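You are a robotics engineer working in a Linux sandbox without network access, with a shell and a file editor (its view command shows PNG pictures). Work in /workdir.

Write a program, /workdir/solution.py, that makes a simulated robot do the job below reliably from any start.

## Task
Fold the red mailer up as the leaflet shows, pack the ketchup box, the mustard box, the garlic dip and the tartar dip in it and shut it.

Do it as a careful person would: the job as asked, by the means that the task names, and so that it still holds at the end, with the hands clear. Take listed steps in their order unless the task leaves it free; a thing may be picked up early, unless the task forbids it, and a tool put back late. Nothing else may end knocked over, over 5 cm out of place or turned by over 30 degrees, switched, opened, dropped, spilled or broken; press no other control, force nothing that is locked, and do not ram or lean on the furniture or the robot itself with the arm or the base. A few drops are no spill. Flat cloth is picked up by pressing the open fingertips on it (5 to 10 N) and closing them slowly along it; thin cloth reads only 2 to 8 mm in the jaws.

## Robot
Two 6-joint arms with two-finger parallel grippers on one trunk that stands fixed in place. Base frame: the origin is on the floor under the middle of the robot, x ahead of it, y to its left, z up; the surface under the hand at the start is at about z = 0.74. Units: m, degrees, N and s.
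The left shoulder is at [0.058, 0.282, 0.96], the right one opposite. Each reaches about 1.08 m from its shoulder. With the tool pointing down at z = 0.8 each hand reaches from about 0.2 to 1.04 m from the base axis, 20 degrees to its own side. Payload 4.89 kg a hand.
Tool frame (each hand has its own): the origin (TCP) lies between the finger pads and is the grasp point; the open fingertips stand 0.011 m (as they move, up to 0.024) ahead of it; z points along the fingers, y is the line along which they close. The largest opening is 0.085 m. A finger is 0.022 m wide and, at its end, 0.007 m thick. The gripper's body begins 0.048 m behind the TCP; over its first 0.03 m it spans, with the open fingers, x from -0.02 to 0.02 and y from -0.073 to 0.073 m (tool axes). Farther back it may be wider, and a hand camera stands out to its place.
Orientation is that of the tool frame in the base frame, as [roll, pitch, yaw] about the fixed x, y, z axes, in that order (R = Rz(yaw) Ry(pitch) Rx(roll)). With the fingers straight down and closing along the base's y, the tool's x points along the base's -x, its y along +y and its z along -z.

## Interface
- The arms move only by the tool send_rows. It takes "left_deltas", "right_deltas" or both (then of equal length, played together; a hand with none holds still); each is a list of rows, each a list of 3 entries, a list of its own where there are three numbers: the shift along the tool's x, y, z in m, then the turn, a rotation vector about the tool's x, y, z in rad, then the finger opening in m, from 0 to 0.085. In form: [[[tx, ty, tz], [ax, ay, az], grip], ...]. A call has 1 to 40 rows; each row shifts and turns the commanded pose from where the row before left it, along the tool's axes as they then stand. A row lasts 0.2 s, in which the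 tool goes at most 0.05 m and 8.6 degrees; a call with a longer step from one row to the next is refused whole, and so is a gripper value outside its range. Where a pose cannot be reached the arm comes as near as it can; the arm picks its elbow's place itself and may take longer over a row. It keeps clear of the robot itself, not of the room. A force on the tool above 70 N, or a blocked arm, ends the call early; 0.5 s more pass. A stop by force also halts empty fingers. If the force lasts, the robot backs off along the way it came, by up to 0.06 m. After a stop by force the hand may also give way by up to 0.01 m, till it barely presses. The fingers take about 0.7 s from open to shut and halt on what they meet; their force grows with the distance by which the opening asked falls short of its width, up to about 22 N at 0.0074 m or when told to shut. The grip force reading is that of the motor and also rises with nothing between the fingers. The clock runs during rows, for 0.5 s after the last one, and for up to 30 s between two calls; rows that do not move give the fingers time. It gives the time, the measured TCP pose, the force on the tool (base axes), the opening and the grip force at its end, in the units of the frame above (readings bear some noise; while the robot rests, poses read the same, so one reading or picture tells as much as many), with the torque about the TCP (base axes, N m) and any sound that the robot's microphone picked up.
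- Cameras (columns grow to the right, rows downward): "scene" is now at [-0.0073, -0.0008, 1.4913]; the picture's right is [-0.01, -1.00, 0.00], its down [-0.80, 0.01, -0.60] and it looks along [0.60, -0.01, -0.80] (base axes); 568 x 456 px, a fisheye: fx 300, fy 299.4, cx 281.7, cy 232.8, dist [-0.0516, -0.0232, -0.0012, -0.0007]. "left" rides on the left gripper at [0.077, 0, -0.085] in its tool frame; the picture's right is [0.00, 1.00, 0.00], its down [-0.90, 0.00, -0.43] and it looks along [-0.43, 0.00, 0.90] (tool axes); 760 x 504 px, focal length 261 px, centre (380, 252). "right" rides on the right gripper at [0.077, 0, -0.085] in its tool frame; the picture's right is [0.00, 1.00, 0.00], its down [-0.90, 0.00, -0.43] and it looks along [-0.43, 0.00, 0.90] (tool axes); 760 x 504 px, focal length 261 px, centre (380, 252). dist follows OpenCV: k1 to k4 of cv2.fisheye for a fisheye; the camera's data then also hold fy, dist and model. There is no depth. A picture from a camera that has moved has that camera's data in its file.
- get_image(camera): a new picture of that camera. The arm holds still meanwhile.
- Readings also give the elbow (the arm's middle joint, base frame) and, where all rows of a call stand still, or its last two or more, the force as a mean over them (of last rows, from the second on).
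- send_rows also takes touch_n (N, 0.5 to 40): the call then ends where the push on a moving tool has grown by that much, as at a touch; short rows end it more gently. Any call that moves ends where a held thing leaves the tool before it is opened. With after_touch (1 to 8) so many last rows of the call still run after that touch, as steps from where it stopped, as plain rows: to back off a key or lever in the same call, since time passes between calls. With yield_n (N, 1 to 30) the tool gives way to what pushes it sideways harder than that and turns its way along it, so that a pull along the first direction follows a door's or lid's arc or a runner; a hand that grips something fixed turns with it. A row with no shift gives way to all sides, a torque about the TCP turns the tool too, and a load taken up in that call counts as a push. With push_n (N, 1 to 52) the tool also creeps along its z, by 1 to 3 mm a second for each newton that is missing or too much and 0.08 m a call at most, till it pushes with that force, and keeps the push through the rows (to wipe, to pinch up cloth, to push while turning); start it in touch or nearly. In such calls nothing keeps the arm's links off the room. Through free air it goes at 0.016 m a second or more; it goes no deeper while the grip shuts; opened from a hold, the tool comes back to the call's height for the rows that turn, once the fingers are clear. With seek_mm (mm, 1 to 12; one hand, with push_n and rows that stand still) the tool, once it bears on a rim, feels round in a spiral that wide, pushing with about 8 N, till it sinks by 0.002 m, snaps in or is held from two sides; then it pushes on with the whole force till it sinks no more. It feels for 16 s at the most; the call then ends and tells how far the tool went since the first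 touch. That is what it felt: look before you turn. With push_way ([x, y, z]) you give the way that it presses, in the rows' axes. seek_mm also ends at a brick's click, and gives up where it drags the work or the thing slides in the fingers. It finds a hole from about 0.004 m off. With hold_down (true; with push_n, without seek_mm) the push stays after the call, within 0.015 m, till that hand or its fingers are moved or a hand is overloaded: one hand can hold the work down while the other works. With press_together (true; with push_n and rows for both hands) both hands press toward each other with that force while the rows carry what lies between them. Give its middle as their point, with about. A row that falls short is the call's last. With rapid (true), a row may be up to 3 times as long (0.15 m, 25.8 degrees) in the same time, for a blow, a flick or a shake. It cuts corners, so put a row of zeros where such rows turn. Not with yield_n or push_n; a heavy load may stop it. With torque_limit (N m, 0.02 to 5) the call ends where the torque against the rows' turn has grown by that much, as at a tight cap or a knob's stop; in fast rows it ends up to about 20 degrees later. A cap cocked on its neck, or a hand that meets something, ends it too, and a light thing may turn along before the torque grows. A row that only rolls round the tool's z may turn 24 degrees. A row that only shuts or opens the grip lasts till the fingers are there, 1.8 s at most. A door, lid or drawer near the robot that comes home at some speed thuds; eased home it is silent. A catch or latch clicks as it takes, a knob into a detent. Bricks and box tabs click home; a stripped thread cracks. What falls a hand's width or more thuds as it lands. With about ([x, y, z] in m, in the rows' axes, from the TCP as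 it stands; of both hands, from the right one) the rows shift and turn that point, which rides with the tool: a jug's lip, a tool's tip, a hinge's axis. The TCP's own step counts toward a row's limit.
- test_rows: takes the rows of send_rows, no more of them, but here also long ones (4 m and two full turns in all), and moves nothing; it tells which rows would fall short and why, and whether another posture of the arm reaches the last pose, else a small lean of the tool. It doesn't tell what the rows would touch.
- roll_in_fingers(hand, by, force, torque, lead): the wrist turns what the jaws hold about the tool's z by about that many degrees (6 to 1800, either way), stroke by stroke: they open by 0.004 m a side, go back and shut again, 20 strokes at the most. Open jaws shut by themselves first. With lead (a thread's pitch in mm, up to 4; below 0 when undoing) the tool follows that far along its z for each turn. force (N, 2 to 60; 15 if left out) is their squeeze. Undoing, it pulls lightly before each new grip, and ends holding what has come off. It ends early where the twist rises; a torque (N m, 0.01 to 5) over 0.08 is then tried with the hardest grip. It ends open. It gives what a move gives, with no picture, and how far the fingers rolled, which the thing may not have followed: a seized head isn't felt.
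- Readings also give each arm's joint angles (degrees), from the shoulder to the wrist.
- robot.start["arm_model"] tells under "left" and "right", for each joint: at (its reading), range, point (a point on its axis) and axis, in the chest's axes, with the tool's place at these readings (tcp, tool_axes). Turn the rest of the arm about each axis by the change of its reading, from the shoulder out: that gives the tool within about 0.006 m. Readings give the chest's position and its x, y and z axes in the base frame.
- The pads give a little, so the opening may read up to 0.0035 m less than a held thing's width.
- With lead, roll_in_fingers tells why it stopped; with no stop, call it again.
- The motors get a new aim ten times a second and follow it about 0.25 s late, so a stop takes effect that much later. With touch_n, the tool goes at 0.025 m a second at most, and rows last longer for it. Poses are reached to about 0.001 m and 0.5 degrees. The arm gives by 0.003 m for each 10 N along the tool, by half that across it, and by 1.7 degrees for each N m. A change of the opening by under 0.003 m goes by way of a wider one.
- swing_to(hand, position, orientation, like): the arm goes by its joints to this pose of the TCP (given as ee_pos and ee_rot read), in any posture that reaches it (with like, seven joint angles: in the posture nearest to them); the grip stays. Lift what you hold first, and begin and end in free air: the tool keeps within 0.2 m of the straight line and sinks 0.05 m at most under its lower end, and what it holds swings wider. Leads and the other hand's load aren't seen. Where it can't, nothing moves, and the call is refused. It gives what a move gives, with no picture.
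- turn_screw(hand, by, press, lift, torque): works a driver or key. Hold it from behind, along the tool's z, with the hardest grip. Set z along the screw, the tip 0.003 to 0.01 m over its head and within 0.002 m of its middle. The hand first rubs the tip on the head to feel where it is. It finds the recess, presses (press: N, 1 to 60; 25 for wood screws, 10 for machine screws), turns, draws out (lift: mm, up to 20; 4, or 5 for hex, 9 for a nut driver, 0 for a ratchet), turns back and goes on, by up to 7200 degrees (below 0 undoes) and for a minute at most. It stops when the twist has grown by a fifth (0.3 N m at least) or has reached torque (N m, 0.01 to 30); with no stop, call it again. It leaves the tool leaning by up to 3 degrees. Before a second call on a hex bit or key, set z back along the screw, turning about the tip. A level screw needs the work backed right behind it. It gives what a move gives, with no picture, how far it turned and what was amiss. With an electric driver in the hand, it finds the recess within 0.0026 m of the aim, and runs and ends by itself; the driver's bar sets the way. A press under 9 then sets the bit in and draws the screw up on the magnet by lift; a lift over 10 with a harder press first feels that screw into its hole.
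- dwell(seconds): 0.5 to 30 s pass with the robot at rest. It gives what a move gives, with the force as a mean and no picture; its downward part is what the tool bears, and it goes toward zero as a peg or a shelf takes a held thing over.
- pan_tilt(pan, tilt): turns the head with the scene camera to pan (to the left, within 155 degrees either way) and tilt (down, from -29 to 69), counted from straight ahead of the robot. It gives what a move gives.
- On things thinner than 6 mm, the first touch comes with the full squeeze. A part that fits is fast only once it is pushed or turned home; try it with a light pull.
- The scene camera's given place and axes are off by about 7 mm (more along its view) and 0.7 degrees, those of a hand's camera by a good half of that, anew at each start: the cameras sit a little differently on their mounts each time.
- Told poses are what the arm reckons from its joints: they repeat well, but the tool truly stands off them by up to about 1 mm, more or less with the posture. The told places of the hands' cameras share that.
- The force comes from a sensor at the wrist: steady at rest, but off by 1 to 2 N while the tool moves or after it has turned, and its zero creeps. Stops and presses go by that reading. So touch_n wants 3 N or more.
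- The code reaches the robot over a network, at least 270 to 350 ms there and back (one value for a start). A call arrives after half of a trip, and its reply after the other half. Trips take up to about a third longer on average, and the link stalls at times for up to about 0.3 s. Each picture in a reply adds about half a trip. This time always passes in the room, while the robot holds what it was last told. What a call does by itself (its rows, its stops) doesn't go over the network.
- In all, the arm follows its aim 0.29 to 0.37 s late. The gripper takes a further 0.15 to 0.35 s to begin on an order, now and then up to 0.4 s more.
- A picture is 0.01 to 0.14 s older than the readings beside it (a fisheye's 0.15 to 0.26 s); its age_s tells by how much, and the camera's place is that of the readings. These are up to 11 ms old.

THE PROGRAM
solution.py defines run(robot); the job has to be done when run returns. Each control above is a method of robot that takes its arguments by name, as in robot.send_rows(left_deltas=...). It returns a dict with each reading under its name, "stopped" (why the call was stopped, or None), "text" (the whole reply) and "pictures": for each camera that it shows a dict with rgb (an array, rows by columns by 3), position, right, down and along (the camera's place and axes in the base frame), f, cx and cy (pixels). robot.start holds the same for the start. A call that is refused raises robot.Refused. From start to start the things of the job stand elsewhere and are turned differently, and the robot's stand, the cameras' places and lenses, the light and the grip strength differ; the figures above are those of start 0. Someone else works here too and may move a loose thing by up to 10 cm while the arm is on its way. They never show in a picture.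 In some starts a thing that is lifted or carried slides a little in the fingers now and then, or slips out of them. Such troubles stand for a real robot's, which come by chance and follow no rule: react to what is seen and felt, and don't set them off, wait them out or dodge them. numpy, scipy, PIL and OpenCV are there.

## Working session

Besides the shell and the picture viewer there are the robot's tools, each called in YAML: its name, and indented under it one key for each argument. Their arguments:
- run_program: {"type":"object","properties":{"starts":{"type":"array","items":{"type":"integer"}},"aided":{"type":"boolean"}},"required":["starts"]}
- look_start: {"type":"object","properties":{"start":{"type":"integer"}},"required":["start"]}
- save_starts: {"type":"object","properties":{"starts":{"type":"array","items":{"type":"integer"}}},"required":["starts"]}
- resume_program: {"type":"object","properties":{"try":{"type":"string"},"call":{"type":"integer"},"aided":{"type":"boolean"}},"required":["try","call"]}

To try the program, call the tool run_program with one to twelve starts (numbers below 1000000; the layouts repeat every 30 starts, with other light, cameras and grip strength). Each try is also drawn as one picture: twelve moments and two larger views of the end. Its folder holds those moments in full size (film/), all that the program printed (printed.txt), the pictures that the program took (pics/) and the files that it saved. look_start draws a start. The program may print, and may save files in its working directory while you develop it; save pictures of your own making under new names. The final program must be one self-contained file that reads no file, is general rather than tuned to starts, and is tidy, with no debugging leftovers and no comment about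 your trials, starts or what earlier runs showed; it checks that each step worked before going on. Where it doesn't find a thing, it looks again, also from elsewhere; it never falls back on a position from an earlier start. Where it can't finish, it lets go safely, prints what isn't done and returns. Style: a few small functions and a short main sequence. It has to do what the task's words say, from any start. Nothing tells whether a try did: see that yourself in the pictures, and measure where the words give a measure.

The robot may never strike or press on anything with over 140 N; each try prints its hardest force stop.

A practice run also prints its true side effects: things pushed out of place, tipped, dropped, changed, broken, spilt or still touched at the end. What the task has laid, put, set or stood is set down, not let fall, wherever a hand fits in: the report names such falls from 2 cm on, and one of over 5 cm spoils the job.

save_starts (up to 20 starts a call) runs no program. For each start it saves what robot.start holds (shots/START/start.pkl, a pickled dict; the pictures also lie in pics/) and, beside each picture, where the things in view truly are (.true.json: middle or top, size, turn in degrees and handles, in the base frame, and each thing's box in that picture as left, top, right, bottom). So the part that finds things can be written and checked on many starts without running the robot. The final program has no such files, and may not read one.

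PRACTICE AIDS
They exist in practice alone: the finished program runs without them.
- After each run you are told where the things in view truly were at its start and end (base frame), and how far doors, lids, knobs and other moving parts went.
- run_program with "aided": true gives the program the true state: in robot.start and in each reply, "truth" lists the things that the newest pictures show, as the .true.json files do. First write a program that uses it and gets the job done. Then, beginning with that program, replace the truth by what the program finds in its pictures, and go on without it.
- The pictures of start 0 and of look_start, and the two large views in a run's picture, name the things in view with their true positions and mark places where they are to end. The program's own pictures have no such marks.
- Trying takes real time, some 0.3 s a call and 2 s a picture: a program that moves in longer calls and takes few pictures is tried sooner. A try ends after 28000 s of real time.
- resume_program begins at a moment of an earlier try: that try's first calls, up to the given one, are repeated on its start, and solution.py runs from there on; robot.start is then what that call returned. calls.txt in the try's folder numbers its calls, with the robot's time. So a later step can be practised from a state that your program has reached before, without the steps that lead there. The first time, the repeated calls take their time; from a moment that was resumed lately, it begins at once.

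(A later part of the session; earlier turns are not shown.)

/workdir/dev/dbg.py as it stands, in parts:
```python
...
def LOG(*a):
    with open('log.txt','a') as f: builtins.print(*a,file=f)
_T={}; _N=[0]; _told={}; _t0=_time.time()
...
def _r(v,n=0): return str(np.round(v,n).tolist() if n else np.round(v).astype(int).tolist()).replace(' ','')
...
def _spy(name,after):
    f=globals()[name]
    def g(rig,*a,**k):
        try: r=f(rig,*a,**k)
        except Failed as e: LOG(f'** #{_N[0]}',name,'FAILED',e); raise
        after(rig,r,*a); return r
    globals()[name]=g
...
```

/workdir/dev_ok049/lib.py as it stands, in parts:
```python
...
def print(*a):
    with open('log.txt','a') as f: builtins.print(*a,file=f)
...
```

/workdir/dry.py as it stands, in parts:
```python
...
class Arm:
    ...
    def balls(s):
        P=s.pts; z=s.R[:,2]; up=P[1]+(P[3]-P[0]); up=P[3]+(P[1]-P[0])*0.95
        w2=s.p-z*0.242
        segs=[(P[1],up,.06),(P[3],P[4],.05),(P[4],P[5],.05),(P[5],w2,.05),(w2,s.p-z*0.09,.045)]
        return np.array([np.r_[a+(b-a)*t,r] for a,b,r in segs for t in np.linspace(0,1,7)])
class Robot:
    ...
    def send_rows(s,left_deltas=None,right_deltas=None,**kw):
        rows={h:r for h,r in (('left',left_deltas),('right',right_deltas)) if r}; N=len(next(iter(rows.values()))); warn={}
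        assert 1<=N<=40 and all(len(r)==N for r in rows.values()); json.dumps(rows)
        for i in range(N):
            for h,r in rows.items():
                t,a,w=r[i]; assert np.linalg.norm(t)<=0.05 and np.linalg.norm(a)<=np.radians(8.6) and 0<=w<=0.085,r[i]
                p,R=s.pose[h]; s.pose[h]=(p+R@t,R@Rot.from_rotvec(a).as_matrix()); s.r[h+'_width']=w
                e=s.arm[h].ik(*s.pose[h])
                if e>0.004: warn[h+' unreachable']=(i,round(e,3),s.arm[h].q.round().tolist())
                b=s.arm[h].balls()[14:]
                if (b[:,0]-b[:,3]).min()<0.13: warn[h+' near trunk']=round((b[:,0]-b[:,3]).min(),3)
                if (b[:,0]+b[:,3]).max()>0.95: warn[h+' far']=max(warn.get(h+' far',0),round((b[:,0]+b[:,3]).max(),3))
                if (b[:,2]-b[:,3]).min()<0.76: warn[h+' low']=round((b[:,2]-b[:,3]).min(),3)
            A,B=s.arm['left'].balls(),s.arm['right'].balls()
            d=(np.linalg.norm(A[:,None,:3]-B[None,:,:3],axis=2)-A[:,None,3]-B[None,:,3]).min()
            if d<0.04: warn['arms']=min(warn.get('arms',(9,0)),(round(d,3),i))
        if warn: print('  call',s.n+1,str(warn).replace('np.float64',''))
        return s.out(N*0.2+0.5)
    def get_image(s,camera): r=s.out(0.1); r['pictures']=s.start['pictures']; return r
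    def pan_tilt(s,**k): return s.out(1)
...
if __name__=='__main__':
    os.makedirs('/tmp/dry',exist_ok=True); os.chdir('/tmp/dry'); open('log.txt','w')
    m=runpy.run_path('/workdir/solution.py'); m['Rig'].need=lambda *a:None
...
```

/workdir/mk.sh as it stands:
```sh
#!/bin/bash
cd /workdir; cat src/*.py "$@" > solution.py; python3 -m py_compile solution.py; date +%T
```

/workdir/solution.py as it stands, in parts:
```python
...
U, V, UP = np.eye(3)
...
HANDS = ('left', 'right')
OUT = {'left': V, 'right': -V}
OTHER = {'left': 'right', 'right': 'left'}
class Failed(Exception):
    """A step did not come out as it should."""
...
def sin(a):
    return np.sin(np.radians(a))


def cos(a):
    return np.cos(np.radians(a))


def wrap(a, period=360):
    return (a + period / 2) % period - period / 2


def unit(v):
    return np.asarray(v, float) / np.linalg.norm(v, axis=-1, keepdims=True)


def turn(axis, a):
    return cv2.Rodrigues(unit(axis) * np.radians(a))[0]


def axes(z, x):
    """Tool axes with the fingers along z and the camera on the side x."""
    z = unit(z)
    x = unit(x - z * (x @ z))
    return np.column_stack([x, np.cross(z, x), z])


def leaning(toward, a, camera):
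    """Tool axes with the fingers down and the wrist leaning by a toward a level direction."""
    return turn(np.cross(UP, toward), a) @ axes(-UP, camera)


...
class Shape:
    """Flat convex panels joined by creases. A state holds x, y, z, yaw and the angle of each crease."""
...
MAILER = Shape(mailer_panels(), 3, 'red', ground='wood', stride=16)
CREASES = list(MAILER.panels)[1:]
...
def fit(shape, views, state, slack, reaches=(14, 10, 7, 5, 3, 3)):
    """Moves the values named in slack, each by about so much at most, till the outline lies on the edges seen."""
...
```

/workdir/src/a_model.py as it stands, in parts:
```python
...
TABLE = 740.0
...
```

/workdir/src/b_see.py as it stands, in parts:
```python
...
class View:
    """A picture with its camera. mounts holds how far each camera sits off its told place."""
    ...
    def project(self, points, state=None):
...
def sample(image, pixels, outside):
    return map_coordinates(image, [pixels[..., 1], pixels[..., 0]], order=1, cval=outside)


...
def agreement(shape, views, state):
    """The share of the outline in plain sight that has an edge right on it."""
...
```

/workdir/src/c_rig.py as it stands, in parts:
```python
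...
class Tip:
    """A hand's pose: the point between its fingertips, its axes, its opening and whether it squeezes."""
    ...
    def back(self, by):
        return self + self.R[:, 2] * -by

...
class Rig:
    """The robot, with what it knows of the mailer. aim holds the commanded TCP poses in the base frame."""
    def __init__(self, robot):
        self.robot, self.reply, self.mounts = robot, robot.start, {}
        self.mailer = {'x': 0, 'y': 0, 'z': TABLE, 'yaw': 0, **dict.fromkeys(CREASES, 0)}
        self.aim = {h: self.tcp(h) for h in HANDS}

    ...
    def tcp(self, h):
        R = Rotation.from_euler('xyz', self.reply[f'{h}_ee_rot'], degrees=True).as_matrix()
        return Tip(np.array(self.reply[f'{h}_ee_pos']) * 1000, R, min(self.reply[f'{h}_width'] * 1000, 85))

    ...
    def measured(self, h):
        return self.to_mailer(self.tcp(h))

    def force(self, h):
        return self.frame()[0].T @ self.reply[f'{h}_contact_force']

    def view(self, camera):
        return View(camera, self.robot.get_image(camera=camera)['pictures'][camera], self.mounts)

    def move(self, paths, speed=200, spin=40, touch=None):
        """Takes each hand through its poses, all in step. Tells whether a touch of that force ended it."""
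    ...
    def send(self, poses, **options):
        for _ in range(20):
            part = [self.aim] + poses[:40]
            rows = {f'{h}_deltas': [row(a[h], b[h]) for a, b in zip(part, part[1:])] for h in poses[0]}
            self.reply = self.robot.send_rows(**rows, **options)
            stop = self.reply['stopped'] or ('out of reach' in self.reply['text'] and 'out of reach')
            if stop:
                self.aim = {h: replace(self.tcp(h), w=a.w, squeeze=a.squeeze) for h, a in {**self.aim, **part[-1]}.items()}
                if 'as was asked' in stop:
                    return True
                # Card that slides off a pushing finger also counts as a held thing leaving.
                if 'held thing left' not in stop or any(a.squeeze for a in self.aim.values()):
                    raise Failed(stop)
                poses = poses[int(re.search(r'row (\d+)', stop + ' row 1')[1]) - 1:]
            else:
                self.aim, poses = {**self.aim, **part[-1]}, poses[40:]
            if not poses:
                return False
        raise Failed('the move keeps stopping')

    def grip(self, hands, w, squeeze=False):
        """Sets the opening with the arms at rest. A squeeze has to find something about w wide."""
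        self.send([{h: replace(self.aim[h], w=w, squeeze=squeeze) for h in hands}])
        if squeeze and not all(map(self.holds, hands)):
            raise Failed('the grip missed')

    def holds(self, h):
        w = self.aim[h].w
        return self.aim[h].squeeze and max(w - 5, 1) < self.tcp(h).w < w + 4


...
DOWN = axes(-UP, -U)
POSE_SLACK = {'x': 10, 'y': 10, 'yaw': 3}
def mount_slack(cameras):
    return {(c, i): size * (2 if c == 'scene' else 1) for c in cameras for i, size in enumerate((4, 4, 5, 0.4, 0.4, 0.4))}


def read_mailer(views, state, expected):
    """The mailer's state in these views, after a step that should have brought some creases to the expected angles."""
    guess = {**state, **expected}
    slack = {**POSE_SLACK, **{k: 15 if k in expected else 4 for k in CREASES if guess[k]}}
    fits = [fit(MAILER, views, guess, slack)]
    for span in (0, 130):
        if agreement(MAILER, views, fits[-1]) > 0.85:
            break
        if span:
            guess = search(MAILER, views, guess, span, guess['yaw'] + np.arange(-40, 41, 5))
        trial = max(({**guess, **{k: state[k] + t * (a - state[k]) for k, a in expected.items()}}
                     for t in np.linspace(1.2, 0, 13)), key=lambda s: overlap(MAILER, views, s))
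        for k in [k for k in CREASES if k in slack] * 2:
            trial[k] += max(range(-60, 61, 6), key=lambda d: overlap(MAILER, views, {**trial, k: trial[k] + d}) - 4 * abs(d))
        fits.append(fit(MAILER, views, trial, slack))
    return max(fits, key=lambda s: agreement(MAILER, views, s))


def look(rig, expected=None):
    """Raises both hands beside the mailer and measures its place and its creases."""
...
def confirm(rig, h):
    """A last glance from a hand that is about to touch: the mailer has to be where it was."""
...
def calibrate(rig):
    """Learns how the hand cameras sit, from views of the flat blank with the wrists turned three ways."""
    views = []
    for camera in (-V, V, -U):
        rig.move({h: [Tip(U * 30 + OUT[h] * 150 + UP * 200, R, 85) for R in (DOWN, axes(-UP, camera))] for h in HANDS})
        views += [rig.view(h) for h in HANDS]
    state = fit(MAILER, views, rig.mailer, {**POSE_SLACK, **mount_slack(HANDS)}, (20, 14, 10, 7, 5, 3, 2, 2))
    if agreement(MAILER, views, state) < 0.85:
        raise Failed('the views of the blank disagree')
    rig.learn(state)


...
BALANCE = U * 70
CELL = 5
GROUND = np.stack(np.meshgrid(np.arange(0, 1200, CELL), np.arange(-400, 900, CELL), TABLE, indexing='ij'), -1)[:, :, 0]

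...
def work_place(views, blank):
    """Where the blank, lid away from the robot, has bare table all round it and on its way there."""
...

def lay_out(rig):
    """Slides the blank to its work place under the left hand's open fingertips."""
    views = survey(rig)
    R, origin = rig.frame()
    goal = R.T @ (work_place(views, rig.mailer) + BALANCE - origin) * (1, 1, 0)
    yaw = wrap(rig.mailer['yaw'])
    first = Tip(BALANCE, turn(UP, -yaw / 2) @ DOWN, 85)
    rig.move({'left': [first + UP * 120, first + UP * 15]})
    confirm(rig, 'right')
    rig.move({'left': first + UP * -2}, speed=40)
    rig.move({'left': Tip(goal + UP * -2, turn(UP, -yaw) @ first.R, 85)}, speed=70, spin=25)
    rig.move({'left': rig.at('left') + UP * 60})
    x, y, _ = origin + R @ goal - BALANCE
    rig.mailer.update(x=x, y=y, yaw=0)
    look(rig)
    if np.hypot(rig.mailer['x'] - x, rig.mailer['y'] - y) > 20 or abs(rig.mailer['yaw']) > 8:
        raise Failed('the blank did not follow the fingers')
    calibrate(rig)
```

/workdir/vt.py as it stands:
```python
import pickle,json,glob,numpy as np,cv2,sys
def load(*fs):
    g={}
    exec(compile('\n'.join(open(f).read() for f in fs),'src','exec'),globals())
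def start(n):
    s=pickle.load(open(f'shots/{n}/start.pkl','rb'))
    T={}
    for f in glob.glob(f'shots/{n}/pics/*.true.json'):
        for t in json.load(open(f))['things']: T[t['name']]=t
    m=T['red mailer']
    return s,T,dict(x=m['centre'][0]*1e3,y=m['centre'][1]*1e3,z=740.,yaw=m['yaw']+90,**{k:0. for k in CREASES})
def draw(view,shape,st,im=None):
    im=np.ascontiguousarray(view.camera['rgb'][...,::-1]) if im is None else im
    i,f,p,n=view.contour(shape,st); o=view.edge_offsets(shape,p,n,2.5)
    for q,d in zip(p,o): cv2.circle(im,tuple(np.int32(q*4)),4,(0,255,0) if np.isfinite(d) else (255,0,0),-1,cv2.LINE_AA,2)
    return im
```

```bash
cd /workdir
python3 - <<'E'
s=open('src/c_rig.py').read()
i=s.index('def lay_out')
s=s[:i]+'''def slide_blank(rig, goal, yaw):
    """Cages the blank between shut fingertips in two opposite inside corners and slides its BALANCE to the goal."""
    by = wrap(yaw - rig.mailer['yaw'])
    halfway = turn(UP, yaw - by / 2)
    side = max((U * u + V * v for u in (1, -1) for v in (1, -1)), key=lambda s: halfway @ (s * (75, 175, 0)) @ (1, 2.7, 0))
    R = axes(-UP, min((U, V, -U, -V), key=lambda camera: halfway @ camera @ U))
    corner = (68.7, 167.7, 0) + abs(R @ (11, 6, 0))
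    sides = {'left': side, 'right': -side}
    cage = {h: Tip(corner * sides[h] - UP * 0.7, R) for h in HANDS}
    rig.move({h: [cage[h] + sides[h] * 11 + UP * z for z in (120, 14)] for h in HANDS})
    confirm(rig, 'scene')
    rig.move({h: cage[h] + sides[h] * 11 for h in HANDS}, speed=25)
    rig.move(cage, speed=30)
    frame, origin = rig.frame()
    shift = frame.T @ (goal - origin) * (1, 1, 0) - BALANCE
    rig.move({h: [Tip(BALANCE + shift * t + turn(UP, by * t) @ (cage[h].p - BALANCE), turn(UP, by * t) @ R)
                  for t in np.linspace(0, 1, 16)] for h in HANDS}, speed=80, spin=25)
    rig.move({h: [rig.at(h) + turn(UP, by) @ sides[h] * 6 + UP * z for z in (2, 120)] for h in HANDS})
    x, y, _ = goal - turn(UP, yaw) @ BALANCE
    rig.mailer.update(x=x, y=y, yaw=yaw)


def lay_out(rig):
    """Brings the flat blank to its work place."""
    views = survey(rig)
    place, yaw = work_place(views, rig.mailer), rig.mailer['yaw']
    frame, origin = rig.frame()
    start = origin + frame @ BALANCE
    for t in np.linspace(0, 1, int(abs(yaw) / 75) + 2)[1:]:
        slide_blank(rig, start + t * (place + BALANCE - start), yaw * (1 - t))
    calibrate(rig)
    if np.hypot(rig.mailer['x'] - place[0], rig.mailer['y'] - place[1]) > 20 or abs(rig.mailer['yaw']) > 8:
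        raise Failed('the blank did not follow the fingers')
'''
open('src/c_rig.py','w').write(s)
E
cat > src/d_fold.py <<'E'


# ---------------------------------------------------------------- folding the walls

def hold(rig, h, tip, force=36):
    """Pins the card at that pose with shut fingers; the arm is a spring of about 3 N a mm."""
    rig.move({h: [tip + UP * 100, tip + UP * 14]})
    confirm(rig, OTHER[h])
    rig.move({h: tip + UP * (-force / 3)}, speed=25)


def let_go(rig, *hands):
    rig.move({h: rig.at(h) + UP * max(30, 115 - rig.at(h).p[2]) for h in hands})


def on_face(point, normal, R):
    """Shut fingers whose side lies against a panel at that point."""
    return Tip(point + normal * (1.5 + abs(normal @ R[:, :2]) @ (11, 4.4)), R)


def raised(out, a):
    return out * cos(a) + UP * sin(a)


def lift_edge(rig, h, hinge, out, length, camera, bite, to=90):
    """Presses a fingertip on the cut edge of a flat panel and takes it up by friction."""
    R = leaning(out, -1, camera)

    def at(r, z):
        return Tip(hinge + out * (r + 11) + UP * (z + 0.2), R)

    rig.move({h: [at(length + 7, 100), at(length + 6, 12)]})
    rig.move({h: at(length + 6, 5)}, speed=25)
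    idle = rig.force(h)
    rig.move({h: at(length + 6, -2.5)}, speed=25)
    z, r = rig.measured(h).p[2] - 0.8, length - bite / 3.2
    for _ in range(4):
        rig.move({h: at(r, z)}, speed=15)
        lacking = bite - (rig.force(h) - idle) @ out
        if lacking < 1.5 or r < length - 9:
            break
        r -= lacking / 2.8
    angles = np.r_[2, 5:30:5, 30:to + 1:10]
    radii = r - np.interp(angles, (10, 30, 60), (0, 1.2, 2))
    rig.move({h: [at(r * cos(a) + 1.5 * sin(a), 1.5 + r * sin(a) - 1.5 * cos(a)) for a, r in zip(angles, radii)]}, speed=50)
    rig.move({h: [at(10, length + 20), at(70, length + 20)]})


def overfold(rig, h, hinge, out, R, start, to):
    """Pushes a wall far past upright, so that it springs back to about upright."""
    def at(a):
        return on_face(hinge + UP * 1.5 + raised(out, a) * 55, raised(out, a - 90), R)

    rig.move({h: [at(a) for a in np.linspace(start, 130, 11)]}, speed=100)
    rig.move({h: [at(a) for a in np.linspace(140, to, 4)]}, speed=50)
    rig.move({h: [at(a) for a in np.linspace(to - 10, 65, 8)]}, speed=100)


def lift_flap(rig):
    """Bends the tuck flap up, which lets a finger under the lid."""
    hold(rig, 'right', Tip(U * 160 + UP * 6.5, leaning(unit((-2, -1, 0)), 35, -V)), 30)
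    lift_edge(rig, 'left', U * 264.9, U, 62.5, -U, bite=13, to=100)
    let_go(rig, *HANDS)


def fold_back(rig):
    """Hooks the lid up under its flap, then pushes the back wall over from behind."""
    def hook(a):
        r = np.interp(a, (3.5, 8, 12, 18, 25, 90), (227, 222, 216, 212, 210, 206))
        return Tip((77.5, 80, -8.5) + raised(U, a) * r, leaning(V, 50, -U))

    hold(rig, 'right', Tip(np.array([-30, -10, 6.5]), leaning(unit((-2, -1, 0)), 35, -V)), 28)
    if rig.mailer['back'] < 20:
        rig.move({'left': [hook(3.5) + (-60, 130, 130), hook(3.5) + (0, 35, 30)]})
        rig.move({'left': [hook(3.5) + V * 35] + [hook(a) for a in (3.5, 8, 12, 18, *range(25, 111, 5))]}, speed=100)
        rig.move({'left': [hook(110) + (0, 30, 30), hook(110) + (100, 130, 30)]})
    R = leaning(U, 5, V)
    rig.move({'left': [Tip(np.array(p), R) for p in ((280, 230, 100), (290, 50, 25))]})
    overfold(rig, 'left', U * 66.5 + V * 50, U, leaning(U, 40, V), 25, 168)
    rig.move({'left': [Tip(np.array(p), R) for p in ((250, 50, 100), (230, 230, 200))], 'right': rig.at('right') + (0, 0, 40)})


def hold_for_front(rig):
    hold(rig, 'left', Tip(np.array([20, 20, 4.2]), leaning(V, 35, -U)), 38)


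def lift_front(rig):
    hold_for_front(rig)
    lift_edge(rig, 'right', U * -66.5 - V * 22, -U, 69, -U, bite=13)
    let_go(rig, *HANDS)


def fold_front(rig):
    hold_for_front(rig)
    rig.move({'right': [Tip(np.array([-150, -60, z]), DOWN) for z in (110, 35)]})
    overfold(rig, 'right', U * -66.5 - V * 60, -U, leaning(-U, 10, -U), 40, 170)
    let_go(rig, *HANDS)


def hold_floor(rig, h):
    hold(rig, h, Tip(OUT[h] * 50 + UP * 4.9, leaning(OUT[h], 10, OUT[h])))


def fold_ears(rig, h):
    """Sweeps the two ears on a hand's side far in, so that they spring back to about square."""
    out = OUT[h]

    def at(end, a):
        R = turn(np.cross(end, UP), np.interp(a, (70, 130), (0, 15))) @ leaning(out, np.interp(a, (50, 110), (50, 25)), -U)
        return on_face(end * 66.5 + out * 105 + UP * 15 + (out * cos(a) - end * sin(a)) * 43, end * cos(a) + out * sin(a), R)

    hold_floor(rig, OTHER[h])
    for name, end in (('front', -U), ('back', U)):
        if rig.mailer[f'{h} {name} ear'] < 65:
            first = Tip(end * 130 + out * 148 + UP * 15, at(end, 0).R)
            rig.move({h: [first + (out * 60 + UP * 80 - end * 130), first + (out * 60 + UP * 40), first + out * 40, first]
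                      + [at(end, a) for a in range(0, 91, 15)]}, speed=150)
            rig.move({h: [at(end, a) for a in range(105, 166, 15)]}, speed=100)
            rig.move({h: [at(end, a) for a in (145, 125, 100, 75)] + [at(end, 75) + (out * 30 + UP * 70)]})
    let_go(rig, *HANDS)


def lift_inner(rig, h):
    hold_floor(rig, OTHER[h])
    lift_edge(rig, h, OUT[h] * 184, OUT[h], 67, OUT[h], bite=10)
    let_go(rig, *HANDS)


def raise_outer(rig, h):
    """Grips the inner wall upright and carries the outer wall up by it."""
    out = OUT[h]

    def at(v, z, w):
        return Tip(out * v + UP * z, DOWN, w)

    hold_floor(rig, OTHER[h])
    rig.move({h: [at(212, 90, 70), at(212, 24, 70), at(190, 40, 60), at(184, 48, 20), at(184, 48, 0)]}, speed=150)
    rig.move({h: [at(108.3, 42, 0) + raised(out, a) * 75.7 for a in range(10, 81, 10)]}, speed=70)
    rig.grip([h], 20)
    rig.move({h: [at(160, 135, 65), at(200, 150, 65)]}, speed=80)
    let_go(rig, OTHER[h])


def steady_end_walls(rig, h):
    """Presses a side's two ears down between the jaws, which draws the front and back walls upright."""
    def at(z, w):
        return Tip(OUT[h] * 109 + UP * z, axes(-UP, OUT[h]), w)

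    rig.move({h: [at(130, 85), at(82, 85)]})
    confirm(rig, OTHER[h])
    rig.move({h: [at(75, 85), at(74, 75), at(70, 55), at(65, 40), at(61, 32), at(58, 32)]}, speed=10)


def roll_side(rig, h):
    """Creases the inner wall over the ears, forks both walls upright and presses the tabs into their slots."""
    out, other = OUT[h], OTHER[h]

    def thumb(v, z):
        return Tip(out * v + UP * z + raised(out, -25) * 5, leaning(out, 25, -U))

    def fork(v, z, lean, w):
        return Tip(out * v + UP * z - raised(out, -lean) * w / 2, leaning(out, lean, -U), w)

    def pinch(v, z, w):
        return Tip(U * 5 + out * v + UP * z, leaning(-U, 22, -U), w)

    if rig.mailer[f'{other} outer'] > 80:
        hold_floor(rig, other)
    else:
        steady_end_walls(rig, other)
    rig.move({h: [thumb(*p) for p in ((260, 110), (230, 50), (180, 58), (150, 78), (125, 86), (108, 88))]}, speed=150)
    rig.move({h: [thumb(*p) for p in ((103, 87), (99, 84.5), (95, 80.5), (92, 75), (90.5, 67))]}, speed=25)
    rig.move({h: [thumb(92, 80), thumb(110, 100), thumb(200, 110)]}, speed=150)
    rig.move({h: [fork(*p, 45, 60) for p in ((250, 80), (230, 38), (190, 38), (160, 46), (130, 52), (111.5, 55))]}, speed=100)
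    rig.move({h: [fork(111, 55, 20, 55), fork(110, 50, 0, 50), fork(110, 32, 0, 50)]}, speed=40, spin=30)
    rig.move({other: [rig.at(other) + UP * 120, rig.at(other) + (UP * 140 - out * 120)]}, speed=120)
    rig.move({h: [pinch(86, 30, 50), pinch(92, 22, 36), pinch(99, 20, 22), pinch(104, 20, 10)]}, speed=20, spin=20)
    rig.grip([h], 0)
    rig.grip([h], 6)
    clicks = rig.clicks
    for z in (8, 4, 1, -2, -4, -6, -8):
        rig.move({h: pinch(104, z, 6)}, speed=20)
        if rig.clicks >= clicks + 2:
            break
    rig.move({h: pinch(104, 13, 6)}, speed=30)
    w = 40 if rig.clicks > clicks else 65
    rig.grip([h], w)
    rig.move({h: pinch(104, 115, w)}, speed=80)
E
cat > src/e_pack.py <<'E'


# ---------------------------------------------------------------- packing

def sauce(colour, length, width=None):
    outline = ([(u * length / 2, v * width / 2) for u, v in ((-1, -1), (-1, 1), (1, 1), (1, -1))] if width else
               [(length / 2 * cos(a), length / 2 * sin(a)) for a in range(0, 360, 18)])
    return Shape({'body': (None, None, outline)}, 20.5, colour, stride=6)


# Each sauce: its shape, its width in the jaws, where it goes down into the mailer and where it is left.
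SAUCES = {'ketchup box': (sauce('red', 75, 50), 50, (0, -33), (0, -33)),
          'mustard box': (sauce('yellow', 110, 28), 28, (0, 22), (0, -24)),
          'garlic dip': (sauce('green', 52), 51.5, (31, 34), (31, 34)),
          'tartar dip': (sauce('blue', 52), 51.5, (-31, 34), (-31, 34))}
E
cat > src/f_shut.py <<'E'


# ---------------------------------------------------------------- shutting

def lid_hinge(mailer):
    return U * 66.5 + UP * 1.5 + raised(U, mailer['back']) * 68.8


def lid_gape(mailer):
    return 180 - mailer['back'] - mailer['lid']


def on_lid(rig, gape):
    point = lid_hinge(rig.mailer) + raised(-U, gape) * 112 + raised(-U, gape + 90) * 1.5
    return Tip(point + (11, -15, 0), leaning(-V, 10, -U))


def fold_wings(rig):
    """Both hands fold the wings and lead them into the box; the right one then presses the lid to keep them there."""
    m = rig.mailer
    away = U * max(590 - m['x'], 0)

    def at(h, gape, fold, w, squeeze=False):
        along = raised(-U, gape)
        across = OUT[h] * cos(fold) + raised(-U, gape - 90) * sin(fold)
        point = lid_hinge(m) + along * 88 + OUT[h] * 97 + across * 36
        return Tip(point, axes(-along * cos(25) - across * sin(25), across), w, squeeze)

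    gape = lid_gape(m)
    upright = min(gape, 90)
    first = {h: at(h, gape, m[f'{h} wing'], 60) for h in HANDS}
    rig.move({h: [Tip(OUT[h] * 230 + UP * 260, axes(-UP, OUT[h]), 60), first[h].back(120), first[h].back(60)] for h in HANDS})
    confirm(rig, 'scene')
    rig.move({h: [first[h], replace(first[h], w=15), replace(first[h], w=3)] for h in HANDS}, speed=60)
    rig.grip(HANDS, 3, squeeze=True)
    rig.move({h: [at(h, gape + (upright - gape) * t, 92 * t + m[f'{h} wing'] * (1 - t), 3, True) + UP * 3 * t
                  for t in np.linspace(0, 1, 10)] for h in HANDS}, spin=30)
    # The box slides away from the robot as the lid comes down, which leaves the wrists room.
    rig.move({h: [at(h, upright + (50 - upright) * t, 92, 3, True) + (UP * 3 + away * t)
                  for t in np.linspace(0, 1, 10)] for h in HANDS}, speed=60, spin=20)
    m['x'], m['y'], _ = rig.frame()[1] + rig.frame()[0] @ away
    for h in ('right', 'left'):
        rig.grip([h], 14)
        clear = rig.at(h).back(50)
        rig.move({h: clear}, speed=60)
        if h == 'right':
            rig.move({h: [clear + (-20, -80, 20), on_lid(rig, 52) + (-60, -165, 70), on_lid(rig, 52) + UP * 60, on_lid(rig, 58)]})
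            rig.move({h: on_lid(rig, 52)}, speed=30)
    rig.move({'left': [clear + (-12, 60, 15), Tip(np.array([-30, 230, 180]), leaning(-U, 20, V))]})
    rig.move({'right': [on_lid(rig, a) for a in np.linspace(48, 18, 9)]}, speed=40)
    rig.move({'right': [on_lid(rig, a) for a in np.linspace(24, 54, 6)] + [on_lid(rig, 54) + UP * 30]}, speed=50)


def shut_lid(rig):
    """Pushes the tuck flap in behind the front wall and presses the lid home."""
    def on_flap(gape, fold):
        point = lid_hinge(rig.mailer) + raised(-U, gape) * 129.6 + raised(-U, gape - fold) * 30 + (3, -10, 0)
        return on_face(point, raised(-U, gape - fold + 90), leaning(-U, 22, -V))

    gape, fold = lid_gape(rig.mailer), rig.mailer['flap']
    wall_top = Tip(np.array([0, 109, 73.5]), leaning(V, 25, -U))
    rig.move({'left': wall_top + (0, 50, 110)})
    hold(rig, 'left', wall_top, 38)
    rig.move({'right': [on_flap(gape + 3, fold) + UP * 50, on_flap(gape + 6, fold)]})
    rig.move({'right': [on_flap(gape + (32 - gape) * t, fold + (99 - fold) * t) for t in np.linspace(0, 1, 7)]}, speed=40)
    rig.move({'right': [on_flap(27, 99), on_flap(23, 98), on_flap(16, 94)]}, speed=40)
    off = rig.at('right') + (-20, 0, 5)
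    rig.move({'right': [off, off + UP * 60, on_lid(rig, 32)]})
    rig.move({'right': [on_lid(rig, a) for a in (20, 10, 4, 0, -3)]}, speed=30)
    rig.move({'right': on_lid(rig, 30)}, speed=50)
    let_go(rig, 'left')
E
cat > src/g_main.py <<'E'


# ---------------------------------------------------------------- the job

def recover(rig):
    """Opens whatever the fingers hold and takes both hands straight out."""
    for h in HANDS:
        if 1.5 < rig.tcp(h).w < 70:
            rig.grip([h], rig.tcp(h).w + 12)
        else:
            rig.grip([h], rig.tcp(h).w)
        if rig.at(h).p[2] < 190:
            out = rig.at(h).back(50)
            rig.move({h: [out, out + UP * max(0, 130 - out.p[2])]}, speed=80)


def step(rig, action, *args, creases=(), tries=4):
    """Repeats an action till it runs through and each crease named is seen folded to at least its second angle."""
    creases, trouble = dict(creases), None
    for _ in range(tries):
        try:
            action(rig, *args)
            trouble = None
        except Failed as failure:
            trouble = failure
            recover(rig)
        if creases:
            look(rig, {k: rig.mailer[k] if trouble else usual for k, (usual, _) in creases.items()})
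            short = [k for k, (_, least) in creases.items() if rig.mailer[k] < least]
            trouble = short and (trouble or f'the {short[0]} crease does not stay folded')
        if not trouble:
            return
    raise Failed(f"{' '.join([action.__name__, *args])}: {trouble}")


def fold_box(rig):
    step(rig, lift_flap, creases={'flap': (48, 33)})
    step(rig, fold_back, creases={'back': (81, 70), 'lid': (-21, -90), 'flap': (38, -90), **{f'{h} back ear': (-32, -90) for h in HANDS}})
    step(rig, lift_front, creases={'front': (42, 28)})
    step(rig, fold_front, creases={'front': (85, 75), **{f'{h} front ear': (-35, -90) for h in HANDS}})
    for h in HANDS:
        step(rig, fold_ears, h, creases={f'{h} front ear': (84, 65), f'{h} back ear': (84, 65)})
    for h in HANDS:
        step(rig, lift_inner, h, creases={f'{h} inner': (41, 28)})
        step(rig, raise_outer, h, creases={f'{h} outer': (43, 30), f'{h} inner': (29, -90)})
        step(rig, roll_side, h, creases={f'{h} outer': (90, 83), f'{h} top': (80, 0), f'{h} inner': (100, 0), 'front': (84, 0), 'back': (84, 0)})
E
python3 - <<'E'
s=open('src/c_rig.py').read()
s=s.replace("self.robot, self.reply, self.mounts = robot, robot.start, {}","self.robot, self.reply, self.mounts, self.clicks = robot, robot.start, {}, 0")
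s=s.replace("            stop = self.reply['stopped']","            self.clicks += self.reply['text'].count('click')\n            stop = self.reply['stopped']")
s=s.replace("""    views = []
    for camera in (-V, V, -U):
        rig.move({h: [Tip(U * 30 + OUT[h] * 150 + UP * 200, R, 85) for R in (DOWN, axes(-UP, camera))] for h in HANDS})
        views += [rig.view(h) for h in HANDS]
    state = fit(MAILER, views, rig.mailer, {**POSE_SLACK, **mount_slack(HANDS)}""","""    views = []
    for camera in (-V, V, -U):
        rig.move({h: [Tip(U * 30 + OUT[h] * 150 + UP * 200, R, 85) for R in (DOWN, axes(-UP, camera))] for h in HANDS})
        views += [rig.view(h) for h in HANDS]
    views.append(rig.view('scene'))
    state = fit(MAILER, views, rig.mailer, {**POSE_SLACK, **mount_slack(v.name for v in views)}""").replace("how the hand cameras sit","how the cameras sit")
s=s.replace("for k in CREASES if guess[k]}","for k in CREASES if guess[k] or k in expected}")
open('src/c_rig.py','w').write(s)
E
cat > dev/t1.py <<'E'


def run(robot):
    rig=Rig(robot)
    global step
    _step=step
    def step(*a,**k): _step(*a,**{**k,'tries':2})
    try:
        step(rig,lay_out); fold_box(rig)
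    except Failed as e: LOG('** END',e)
    LOG('real',_time.time()-_t0)
E
cat > dry2.py <<'E'
"""dry run of the steps without vision: dry2.py start:x:y ..."""
import sys,os,json,glob,numpy as np,dry
os.makedirs('/tmp/dry',exist_ok=True); os.chdir('/tmp/dry')
WALL={0:932,1:924,2:892,3:976,4:888,5:900,6:964,7:888,8:900,9:1012,10:940,11:1020,12:924,13:880,14:1064,15:1052,16:1052,17:964,18:996,19:952,20:948,21:928,22:928,23:892,24:1020,25:900,26:892,27:932,28:990,29:1044}
for n in sys.argv[1:]:
    G={}; open('log.txt','w'); exec(compile(open('/workdir/solution.py').read(),'solution.py','exec'),G)
    T={t['name']:t for f in glob.glob(f'/workdir/shots/{n}/pics/*.true.json') for t in json.load(open(f))['things']}
    r=dry.Robot(n); r.wall=WALL[int(n)]/1e3; r.leaf=T.get('mailer leaflet'); r.r.pop('truth'); r.start.pop('truth'); r.warn={}
    G['read_mailer']=lambda v,s,e:{**s,**e}; G['confirm']=lambda *a:None
    sv=G['survey']; V=G['View']; cache={}
    def survey(rig):
        v=sv(rig); G['agreement']=lambda *a:1; G['fit']=lambda sh,v,st,*a:st; G['View']=lambda *a:v[0]; return v
    G['survey']=survey
    if 'DRY' in G: G['DRY'](T,r)
    G['run'](r); L=open('log.txt').read().split('\n')
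    print(n,[l.split()[3] for l in L if l.startswith('@@ #')][:2],'calls',r.n,'t',round(r.r['time_s']),[l for l in L if '**' in l][:2])
    for k,v in r.warn.items(): print('    ',k,v)
E
python3 - <<'E'
s=open('dry.py').read()
a=s.index("                if e>0.004"); b=s.index("        return s.out(N*0.2+0.5)")
s=s[:a]+'''                if e>0.004: s.w(h[0]+'.reach',-e)
                b=s.arm[h].balls()[7:]; p,R=s.pose[h]
                if (b[7:,0]-b[7:,3]).min()<0.15: s.w(h[0]+'.trunk',(b[7:,0]-b[7:,3]).min()-0.15)
                b=np.vstack([b,np.r_[p+R@[.077,0,-.085],.025],np.r_[p+R@[0,w/2+.01,-.04],.022],np.r_[p+R@[0,-w/2-.01,-.04],.022],np.r_[p,.02]])
                d=s.wall-(b[:,0]+b[:,3]).max()
                if d<0.03: s.w(h[0]+'.wall',d)
                if s.leaf:
                    q=(b[:,:3]-[*s.leaf['centre'][:2],.74])@Rot.from_euler('z',s.leaf['yaw']+90,degrees=True).as_matrix()
                    face=np.maximum((abs(q[:,0])-.0965)*.94+q[:,2]*.342,q[:,2]-.265)
                    d=(np.hypot(np.maximum(face,0),np.maximum(abs(q[:,1])-.21,0))-b[:,3]).min()
                    if d<0.03: s.w(h[0]+'.leaf',d)
            A,B=s.arm['left'].balls(),s.arm['right'].balls()
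            d=(np.linalg.norm(A[:,None,:3]-B[None,:,:3],axis=2)-A[:,None,3]-B[None,:,3]).min()
            if d<0.02: s.w('arms',d)
'''+s[b:]
s=s.replace("    def get_image","""    def w(s,k,v):
        f=sys._getframe(); names=[]
        while f: names.append(f.f_code.co_name); f=f.f_back
        nm=names[names.index('step')-1] if 'step' in names else names[names.index('run')-1]
        d=s.warn.setdefault(nm,{}); d[k]=min(d.get(k,999),round(v*1000))
    def get_image""")
s=s.replace("s.r[h+'_width']=w","s.r[h+'_width']=w or getattr(s,'held',0.003)")
open('dry.py','w').write(s)
E
cat > dev/t2.py <<'E'


def run(robot):
    rig=Rig(robot)
    step(rig,lay_out); fold_box(rig)
    step(rig,fold_wings,creases={'lid':(51,0),'back':(87,0),'left wing':(88,0),'right wing':(88,0)})
    step(rig,shut_lid,creases={'lid':(95,0),'flap':(85,0)})
E
./mk.sh dev/dbg.py dev/t2.py; (python3 dry2.py 13 5 10 28 > /tmp/o1 2>&1 &  sed 's#/tmp/dry#/tmp/dryb#g' dry2.py > dry3.py; python3 dry3.py 29 16 0 19 > /tmp/o2 2>&1; wait); cat /tmp/o1 /tmp/o2
```

```text
00:27:17
13 ['[497.7,199.0,142.6]', '[440.0,240.0,0.0]'] calls 226 t 492 []
     lay_out {'r.leaf': 6, 'l.trunk': -9}
     fold_ears {'l.trunk': -35}
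     fold_wings {'l.trunk': -23}
5 ['[432.6,348.8,-23.1]', '[440.0,310.0,-0.0]'] calls 221 t 473 []
     lift_front {'arms': 8}
     fold_ears {'l.trunk': -33, 'r.leaf': 9}
     fold_wings {'r.leaf': 15, 'l.trunk': -50}
10 ['[475.4,339.2,35.8]', '[440.0,320.0,0.0]'] calls 221 t 472 []
     lift_front {'arms': 3}
     fold_front {'arms': 18}
     fold_ears {'l.trunk': -33}
     fold_wings {'l.trunk': -52}
28 ['[569.8,299.7,117.7]', '[500.0,280.0,0.0]'] calls 226 t 485 []
     lay_out {'arms': 8}
     fold_wings {'l.trunk': -40}
29 ['[636.1,276.6,32.7]', '[540.0,290.0,0.0]'] calls 221 t 472 []
     fold_wings {'l.trunk': -44}
16 ['[497.0,180.2,26.3]', '[550.0,260.0,0.0]'] calls 221 t 473 []
     fold_ears {'r.leaf': -15}
     fold_wings {'r.leaf': 19, 'l.trunk': -32}
0 ['[429.9,235.7,22.9]', '[440.0,240.0,0.0]'] calls 221 t 473 []
     fold_ears {'l.trunk': -35}
     fold_wings {'l.trunk': -23}
19 ['[466.7,239.6,-16.0]', '[440.0,310.0,-0.0]'] calls 221 t 472 []
     lift_front {'arms': 7}
     fold_ears {'l.trunk': -33}
     fold_wings {'l.trunk': -50}
```

```bash
cd /workdir && python3 - <<'E'
s=open('src/d_fold.py').read()
s=s.replace("turn(np.cross(end, UP), np.interp(a, (70, 130), (0, 15)))","turn(np.cross(end, UP), 15)")
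open('src/d_fold.py','w').write(s)
s=open('src/f_shut.py').read()
s=s.replace("590 - m['x']","605 - m['x']")
open('src/f_shut.py','w').write(s)
s=open('src/e_pack.py').read()
s=s.replace("(0, -24)","(0, -23)")+'''

def blobs(view, shape):
    """Rough states of all the patches of a sauce's colour and size."""
    mask = np.uint8(sample(view.colour[shape.colour], view.project(GROUND + UP * 22), -1) > 0)
    area = cv2.contourArea(np.float32(shape.panels['body'][2]))
    for patch in cv2.findContours(cv2.dilate(mask, np.ones((2, 2))), cv2.RETR_EXTERNAL, cv2.CHAIN_APPROX_NONE)[0]:
        (x, y), (a, b), yaw = cv2.minAreaRect(np.float32(GROUND[patch[:, 0, 1], patch[:, 0, 0], :2]))
        if 0.6 < a * b / area < 2.5:
            yield {'x': x, 'y': y, 'z': TABLE + 6, 'yaw': yaw + 90 * (b > a)}


def find_sauce(rig, shape):
    """Looks for a sauce in pairs of views: beside the mailer, above it, then farther off."""
    for u, v in ((0, -470), (0, -120), (-90, -330), (130, -400), (40, -640)):
        views = []
        for side in (70, -70):
            rig.move({'right': Tip(np.array([u, v + side, 280]), DOWN, 85)})
            views.append(rig.view('right'))
        found = [fit(shape, views, blob, SAUCE_SLACK, (8, 5, 3)) for view in views for blob in blobs(view, shape)]
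        found = [s for s in found if agreement(shape, views, s) > 0.7 and -8 < s['z'] - TABLE < 35]
        if found:
            return max(found, key=lambda s: agreement(shape, views, s)), views
    raise Failed('it is not in sight')


def grasp_at(rig, item, w):
    """The grip on a sauce, across it and with the wrist leaning a little toward the robot."""
    frame, origin = rig.frame()
    camera = turn(UP, wrap(item['yaw'] - rig.mailer['yaw'], 180)) @ -U
    return Tip(frame.T @ ([item[k] for k in 'xyz'] - origin) + UP * GRIP_HEIGHT, leaning(camera, 10, camera), w)


def lower(rig, tip):
    """Takes the right hand down to a pose, feeling its way, and gives how far above it the hand ended."""
    rig.move({'right': tip}, speed=25, touch=5)
    return rig.at('right').p[2] - tip.p[2]


def pick(rig, shape, width, item, views):
    if len(shape.panels['body'][2]) > 4:
        item['yaw'] = rig.mailer['yaw'] + min((0, 30, -30, 60, -60, 85), key=lambda a: clutter(views[0], item, rig.mailer['yaw'] + a))
    grasp = grasp_at(rig, item, width + 15)
    rig.move({'right': [grasp + UP * 200, grasp + UP * (32 if abs(grasp.p[1]) > 150 else 85)]})
    close = rig.view('right')
    item = fit(shape, [*views, close], item, SAUCE_SLACK, (8, 5, 3))
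    if agreement(shape, [close], item) < 0.5:
        raise Failed('it has been moved')
    grasp = grasp_at(rig, item, width + 15)
    rig.move({'right': grasp + UP * 24}, speed=60)
    if lower(rig, grasp) > 5:
        raise Failed('something is in the way of the fingers')
    rig.grip(['right'], width, squeeze=True)
    return grasp.p - rig.at('right').p


def clutter(view, item, yaw):
    """How much of other sauces shows where the fingers would go down beside a dip."""
    spots = [(u, side * v, 21) for u in (-14, 0, 14) for v in (36, 46) for side in (1, -1)]
    pixels = view.project([item[k] for k in 'xyz'] + np.array(spots) @ turn(UP, yaw).T)
    centre = view.project(np.array([item['x'], item['y'] + 21, item['z'] + 21]))[None]
    return sum((sample(c, pixels, -1) > 0).sum() for k, c in view.colour.items() if k != 'wood' and sample(c, centre, -1) < 0)


def slippage(rig, shape, offset):
    """Where the grip point of the held sauce now is from the fingertips."""
    frame, origin = rig.frame()
    held = rig.at('right')
    x, y, z = origin + frame @ (held.p + offset - UP * GRIP_HEIGHT)
    views = [rig.view('right')]
    item = fit(shape, views, {'x': x, 'y': y, 'z': z, 'yaw': rig.mailer['yaw']}, {'x': 8, 'y': 1, 'z': 4}, (24, 14, 7, 4))
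    return (grasp_at(rig, item, 0).p - held.p) * (1, 0, 1) if agreement(shape, views, item) > 0.4 else offset


def set_down(rig, spot, slide=0):
    """Lowers the held sauce till it stands, slides it along V and lets it go."""
    rig.move({'right': [spot + UP * 82, spot + UP * 30]}, speed=80)
    if lower(rig, spot + UP * -5) > 32:
        raise Failed('something is under it')
    rig.move({'right': [rig.at('right') + UP * 1.5, rig.at('right') + (0, slide, 1.5)]}, speed=40)
    rig.grip(['right'], spot.w + 7)
    rig.move({'right': [rig.at('right') + UP * z for z in (5, 20, 110)]}, speed=120)


def in_mailer(rig, item):
    return (abs(grasp_at(rig, item, 0).p) < (48, 85, GRIP_HEIGHT + 12)).all()


def pack(rig, name):
    """Takes a sauce from wherever it lies to its place in the mailer."""
    shape, width, down, left = SAUCES[name]
    item, views = find_sauce(rig, shape)
    if in_mailer(rig, item):
        return
    offset = pick(rig, shape, width, item, views)
    home = rig.at('right')
    spot = Tip(np.array([*down, 3 + GRIP_HEIGHT]), leaning(-U, 10, -U), width, True)
    offset = spot.R @ home.R.T @ offset
    try:
        beside = replace(spot, p=np.array([0, -190, 50])) if home.p[1] < -190 else home + UP * 36
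        rig.move({'right': [home + UP * 36, beside, beside + UP * 52, spot + UP * 92]}, speed=150)
        confirm(rig, 'left')
        set_down(rig, spot + -slippage(rig, shape, offset), left[1] - down[1])
    except Failed:
        if rig.holds('right'):
            rig.move({'right': [rig.at('right') + UP * 60, home + UP * 110]})
            set_down(rig, home)
        raise


def is_packed(rig, views, name):
    """Whether the sauce's top, or at least its label, shows on the mailer's red floor at its place."""
    frame, origin = rig.frame()
    top = origin + (np.array([(u, v, 23) for u in range(-12, 13, 3) for v in range(-9, 10, 3)]) + (*SAUCES[name][3], 0)) @ frame.T
    return np.mean([sample(view.colour['red'], view.project(top), 1) < 0 for view in views]) > 0.15
'''
s=s.replace("\n\ndef blobs","SAUCE_SLACK = {'x': 10, 'y': 10, 'z': 8, 'yaw': 8}\nGRIP_HEIGHT = 8\n\n\ndef blobs")
open('src/e_pack.py','w').write(s)
s=open('src/c_rig.py').read()
s=s.replace("np.arange(-400, 900, CELL)","np.arange(-700, 900, CELL)")
open('src/c_rig.py','w').write(s)
s=open('dev/dbg.py').read()
s+='''def _item(rig,r,shape):
    it=r[0]; t=[_T.get(k) for k,v in SAUCES.items() if v[0] is shape][0]
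    LOG('   found',_r([it[k] for k in('x','y','z','yaw')]),'ag%.2f'%agreement(shape,r[1],it),t and 'err'+_r([it['x']-t['centre'][0]*1e3,it['y']-t['centre'][1]*1e3,it['z']-t['foot_top_z'][0]*1e3,wrap(it['yaw']-t['yaw'],180)],1))
_spy('find_sauce',_item)
_spy('slippage',lambda rig,r,sh,o:LOG('   slippage',_r(o,1),'->',_r(r,1)))
'''
open('dev/dbg.py','w').write(s)
E
cat > dev/t1.py <<'E'


def run(robot):
    rig=Rig(robot)
    global step
    _step=step
    def step(*a,**k): _step(*a,**{**k,'tries':2})
    try:
        step(rig,lay_out); fold_box(rig)
        for n in SAUCES: step(rig,pack,n); LOG('packed',is_packed(rig,look(rig),n))
        step(rig,fold_wings,creases={'lid':(51,35),'back':(87,0),'left wing':(88,75),'right wing':(88,75)})
        step(rig,shut_lid,creases={'lid':(95,88),'flap':(85,70)})
    except Failed as e: LOG('** END',e)
    LOG('real',_time.time()-_t0)
E
cat > dev/t3.py <<'E'


def run(robot):
    rig=Rig(robot)
    try:
        step(rig,lay_out,tries=2)
        for n in SAUCES: step(rig,pack,n); LOG('packed',is_packed(rig,look(rig),n))
    except Failed as e: LOG('** END',e)
    LOG('real',_time.time()-_t0)
E
cat > /tmp/c.py <<'E'
exec(open('vt.py').read()); load(*sorted(glob.glob('src/*.py')))
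for n in range(0,30,2):
    s,T,tr=start(n); vs=[View('right',s['pictures']['right'],{})]; o=f'{n}'
    for k,(sh,*_) in SAUCES.items():
        f=[fit(sh,vs,b,SAUCE_SLACK,(8,5,3)) for b in blobs(vs[0],sh)]
        o+=' | '+' '.join('%d/%d:%.2f'%(np.hypot(x['x']-T[k]['centre'][0]*1e3,x['y']-T[k]['centre'][1]*1e3),x['z']-748,agreement(sh,vs,x)) for x in f)
        for x in f: clutter(vs[0],x,0)
    print(o)
E
python3 /tmp/c.py; ./mk.sh dev/dbg.py dev/t2.py; (python3 dry2.py 16 > /tmp/o1 2>&1 & python3 dry3.py 5 > /tmp/o2 2>&1; wait); cat /tmp/o1 /tmp/o2;  ./mk.sh dev/dbg.py dev/t1.py
```

```text
0 | 681/-3:0.73 385/-6:0.31 459/-4:0.32 340/-13:0.40 1/0:0.47 |  | 6/-8:0.84 | 
2 | 419/-18:0.68 475/0:0.11 380/-1:0.49 192/-2:0.23 217/1:0.30 309/-36:0.55 |  |  | 
4 | 770/1:0.36 662/-9:0.28 665/-2:0.19 532/-9:0.21 579/-2:0.30 438/5:0.30 398/-11:0.30 |  |  | 4/-14:0.81
6 | 294/1:0.49 178/-1:0.57 7/0:0.89 | 8/0:0.90 | 8/-10:0.78 | 6/12:0.84
8 | 546/-10:0.19 538/-8:0.64 336/-3:0.30 270/-18:0.64 255/20:0.62 5/-1:0.74 |  | 3/2:0.84 | 4/4:0.84
10 | 306/-4:0.47 361/4:0.30 236/-2:0.34 158/14:0.55 3/1:0.87 |  | 8/-14:0.84 | 6/-5:0.81
12 | 1014/0:0.34 509/-1:0.43 454/0:0.34 343/-7:0.47 5/7:0.74 | 21/-6:0.43 | 6/0:0.84 | 7/0:0.84
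14 | 397/-2:0.38 245/-1:0.40 160/10:0.70 2/-3:0.89 | 2/-9:0.90 | 7/-13:0.84 | 3/0:0.84
16 | 541/-9:0.73 393/-3:0.45 254/21:0.68 236/-11:0.34 289/3:0.43 419/-2:0.26 |  |  | 
18 | 336/-1:0.40 357/0:0.51 187/0:0.28 1/2:0.89 | 4/-6:0.88 | 11/-9:0.84 | 5/-2:0.84
20 | 513/-13:0.43 499/-5:0.30 381/-3:0.36 306/-5:0.23 |  | 0/-15:0.55 | 
22 | 374/-9:0.47 244/8:0.55 242/-3:0.34 316/1:0.36 |  |  | 
24 | 322/-3:0.38 333/4:0.45 219/-16:0.45 148/25:0.60 3/-14:0.89 |  | 8/-22:0.84 | 5/-18:0.81
26 | 638/-4:0.04 472/0:0.45 363/5:0.32 310/-26:0.60 |  | 8/-11:0.56 | 11/-9:0.84
28 | 368/-2:0.40 469/0:0.36 336/3:0.43 0/0:0.89 |  | 5/-13:0.84 | 3/-10:0.84
00:28:46
16 ['[497.0,180.2,26.3]', '[550.0,260.0,0.0]'] calls 221 t 473 []
     fold_ears {'r.leaf': 2}
     fold_wings {'r.leaf': 19, 'l.trunk': -12}
5 ['[432.6,348.8,-23.1]', '[440.0,310.0,-0.0]'] calls 221 t 473 []
     lift_front {'arms': 8}
     fold_ears {'r.leaf': 24}
     fold_wings {'r.leaf': 15, 'l.trunk': -30}
00:28:52
```

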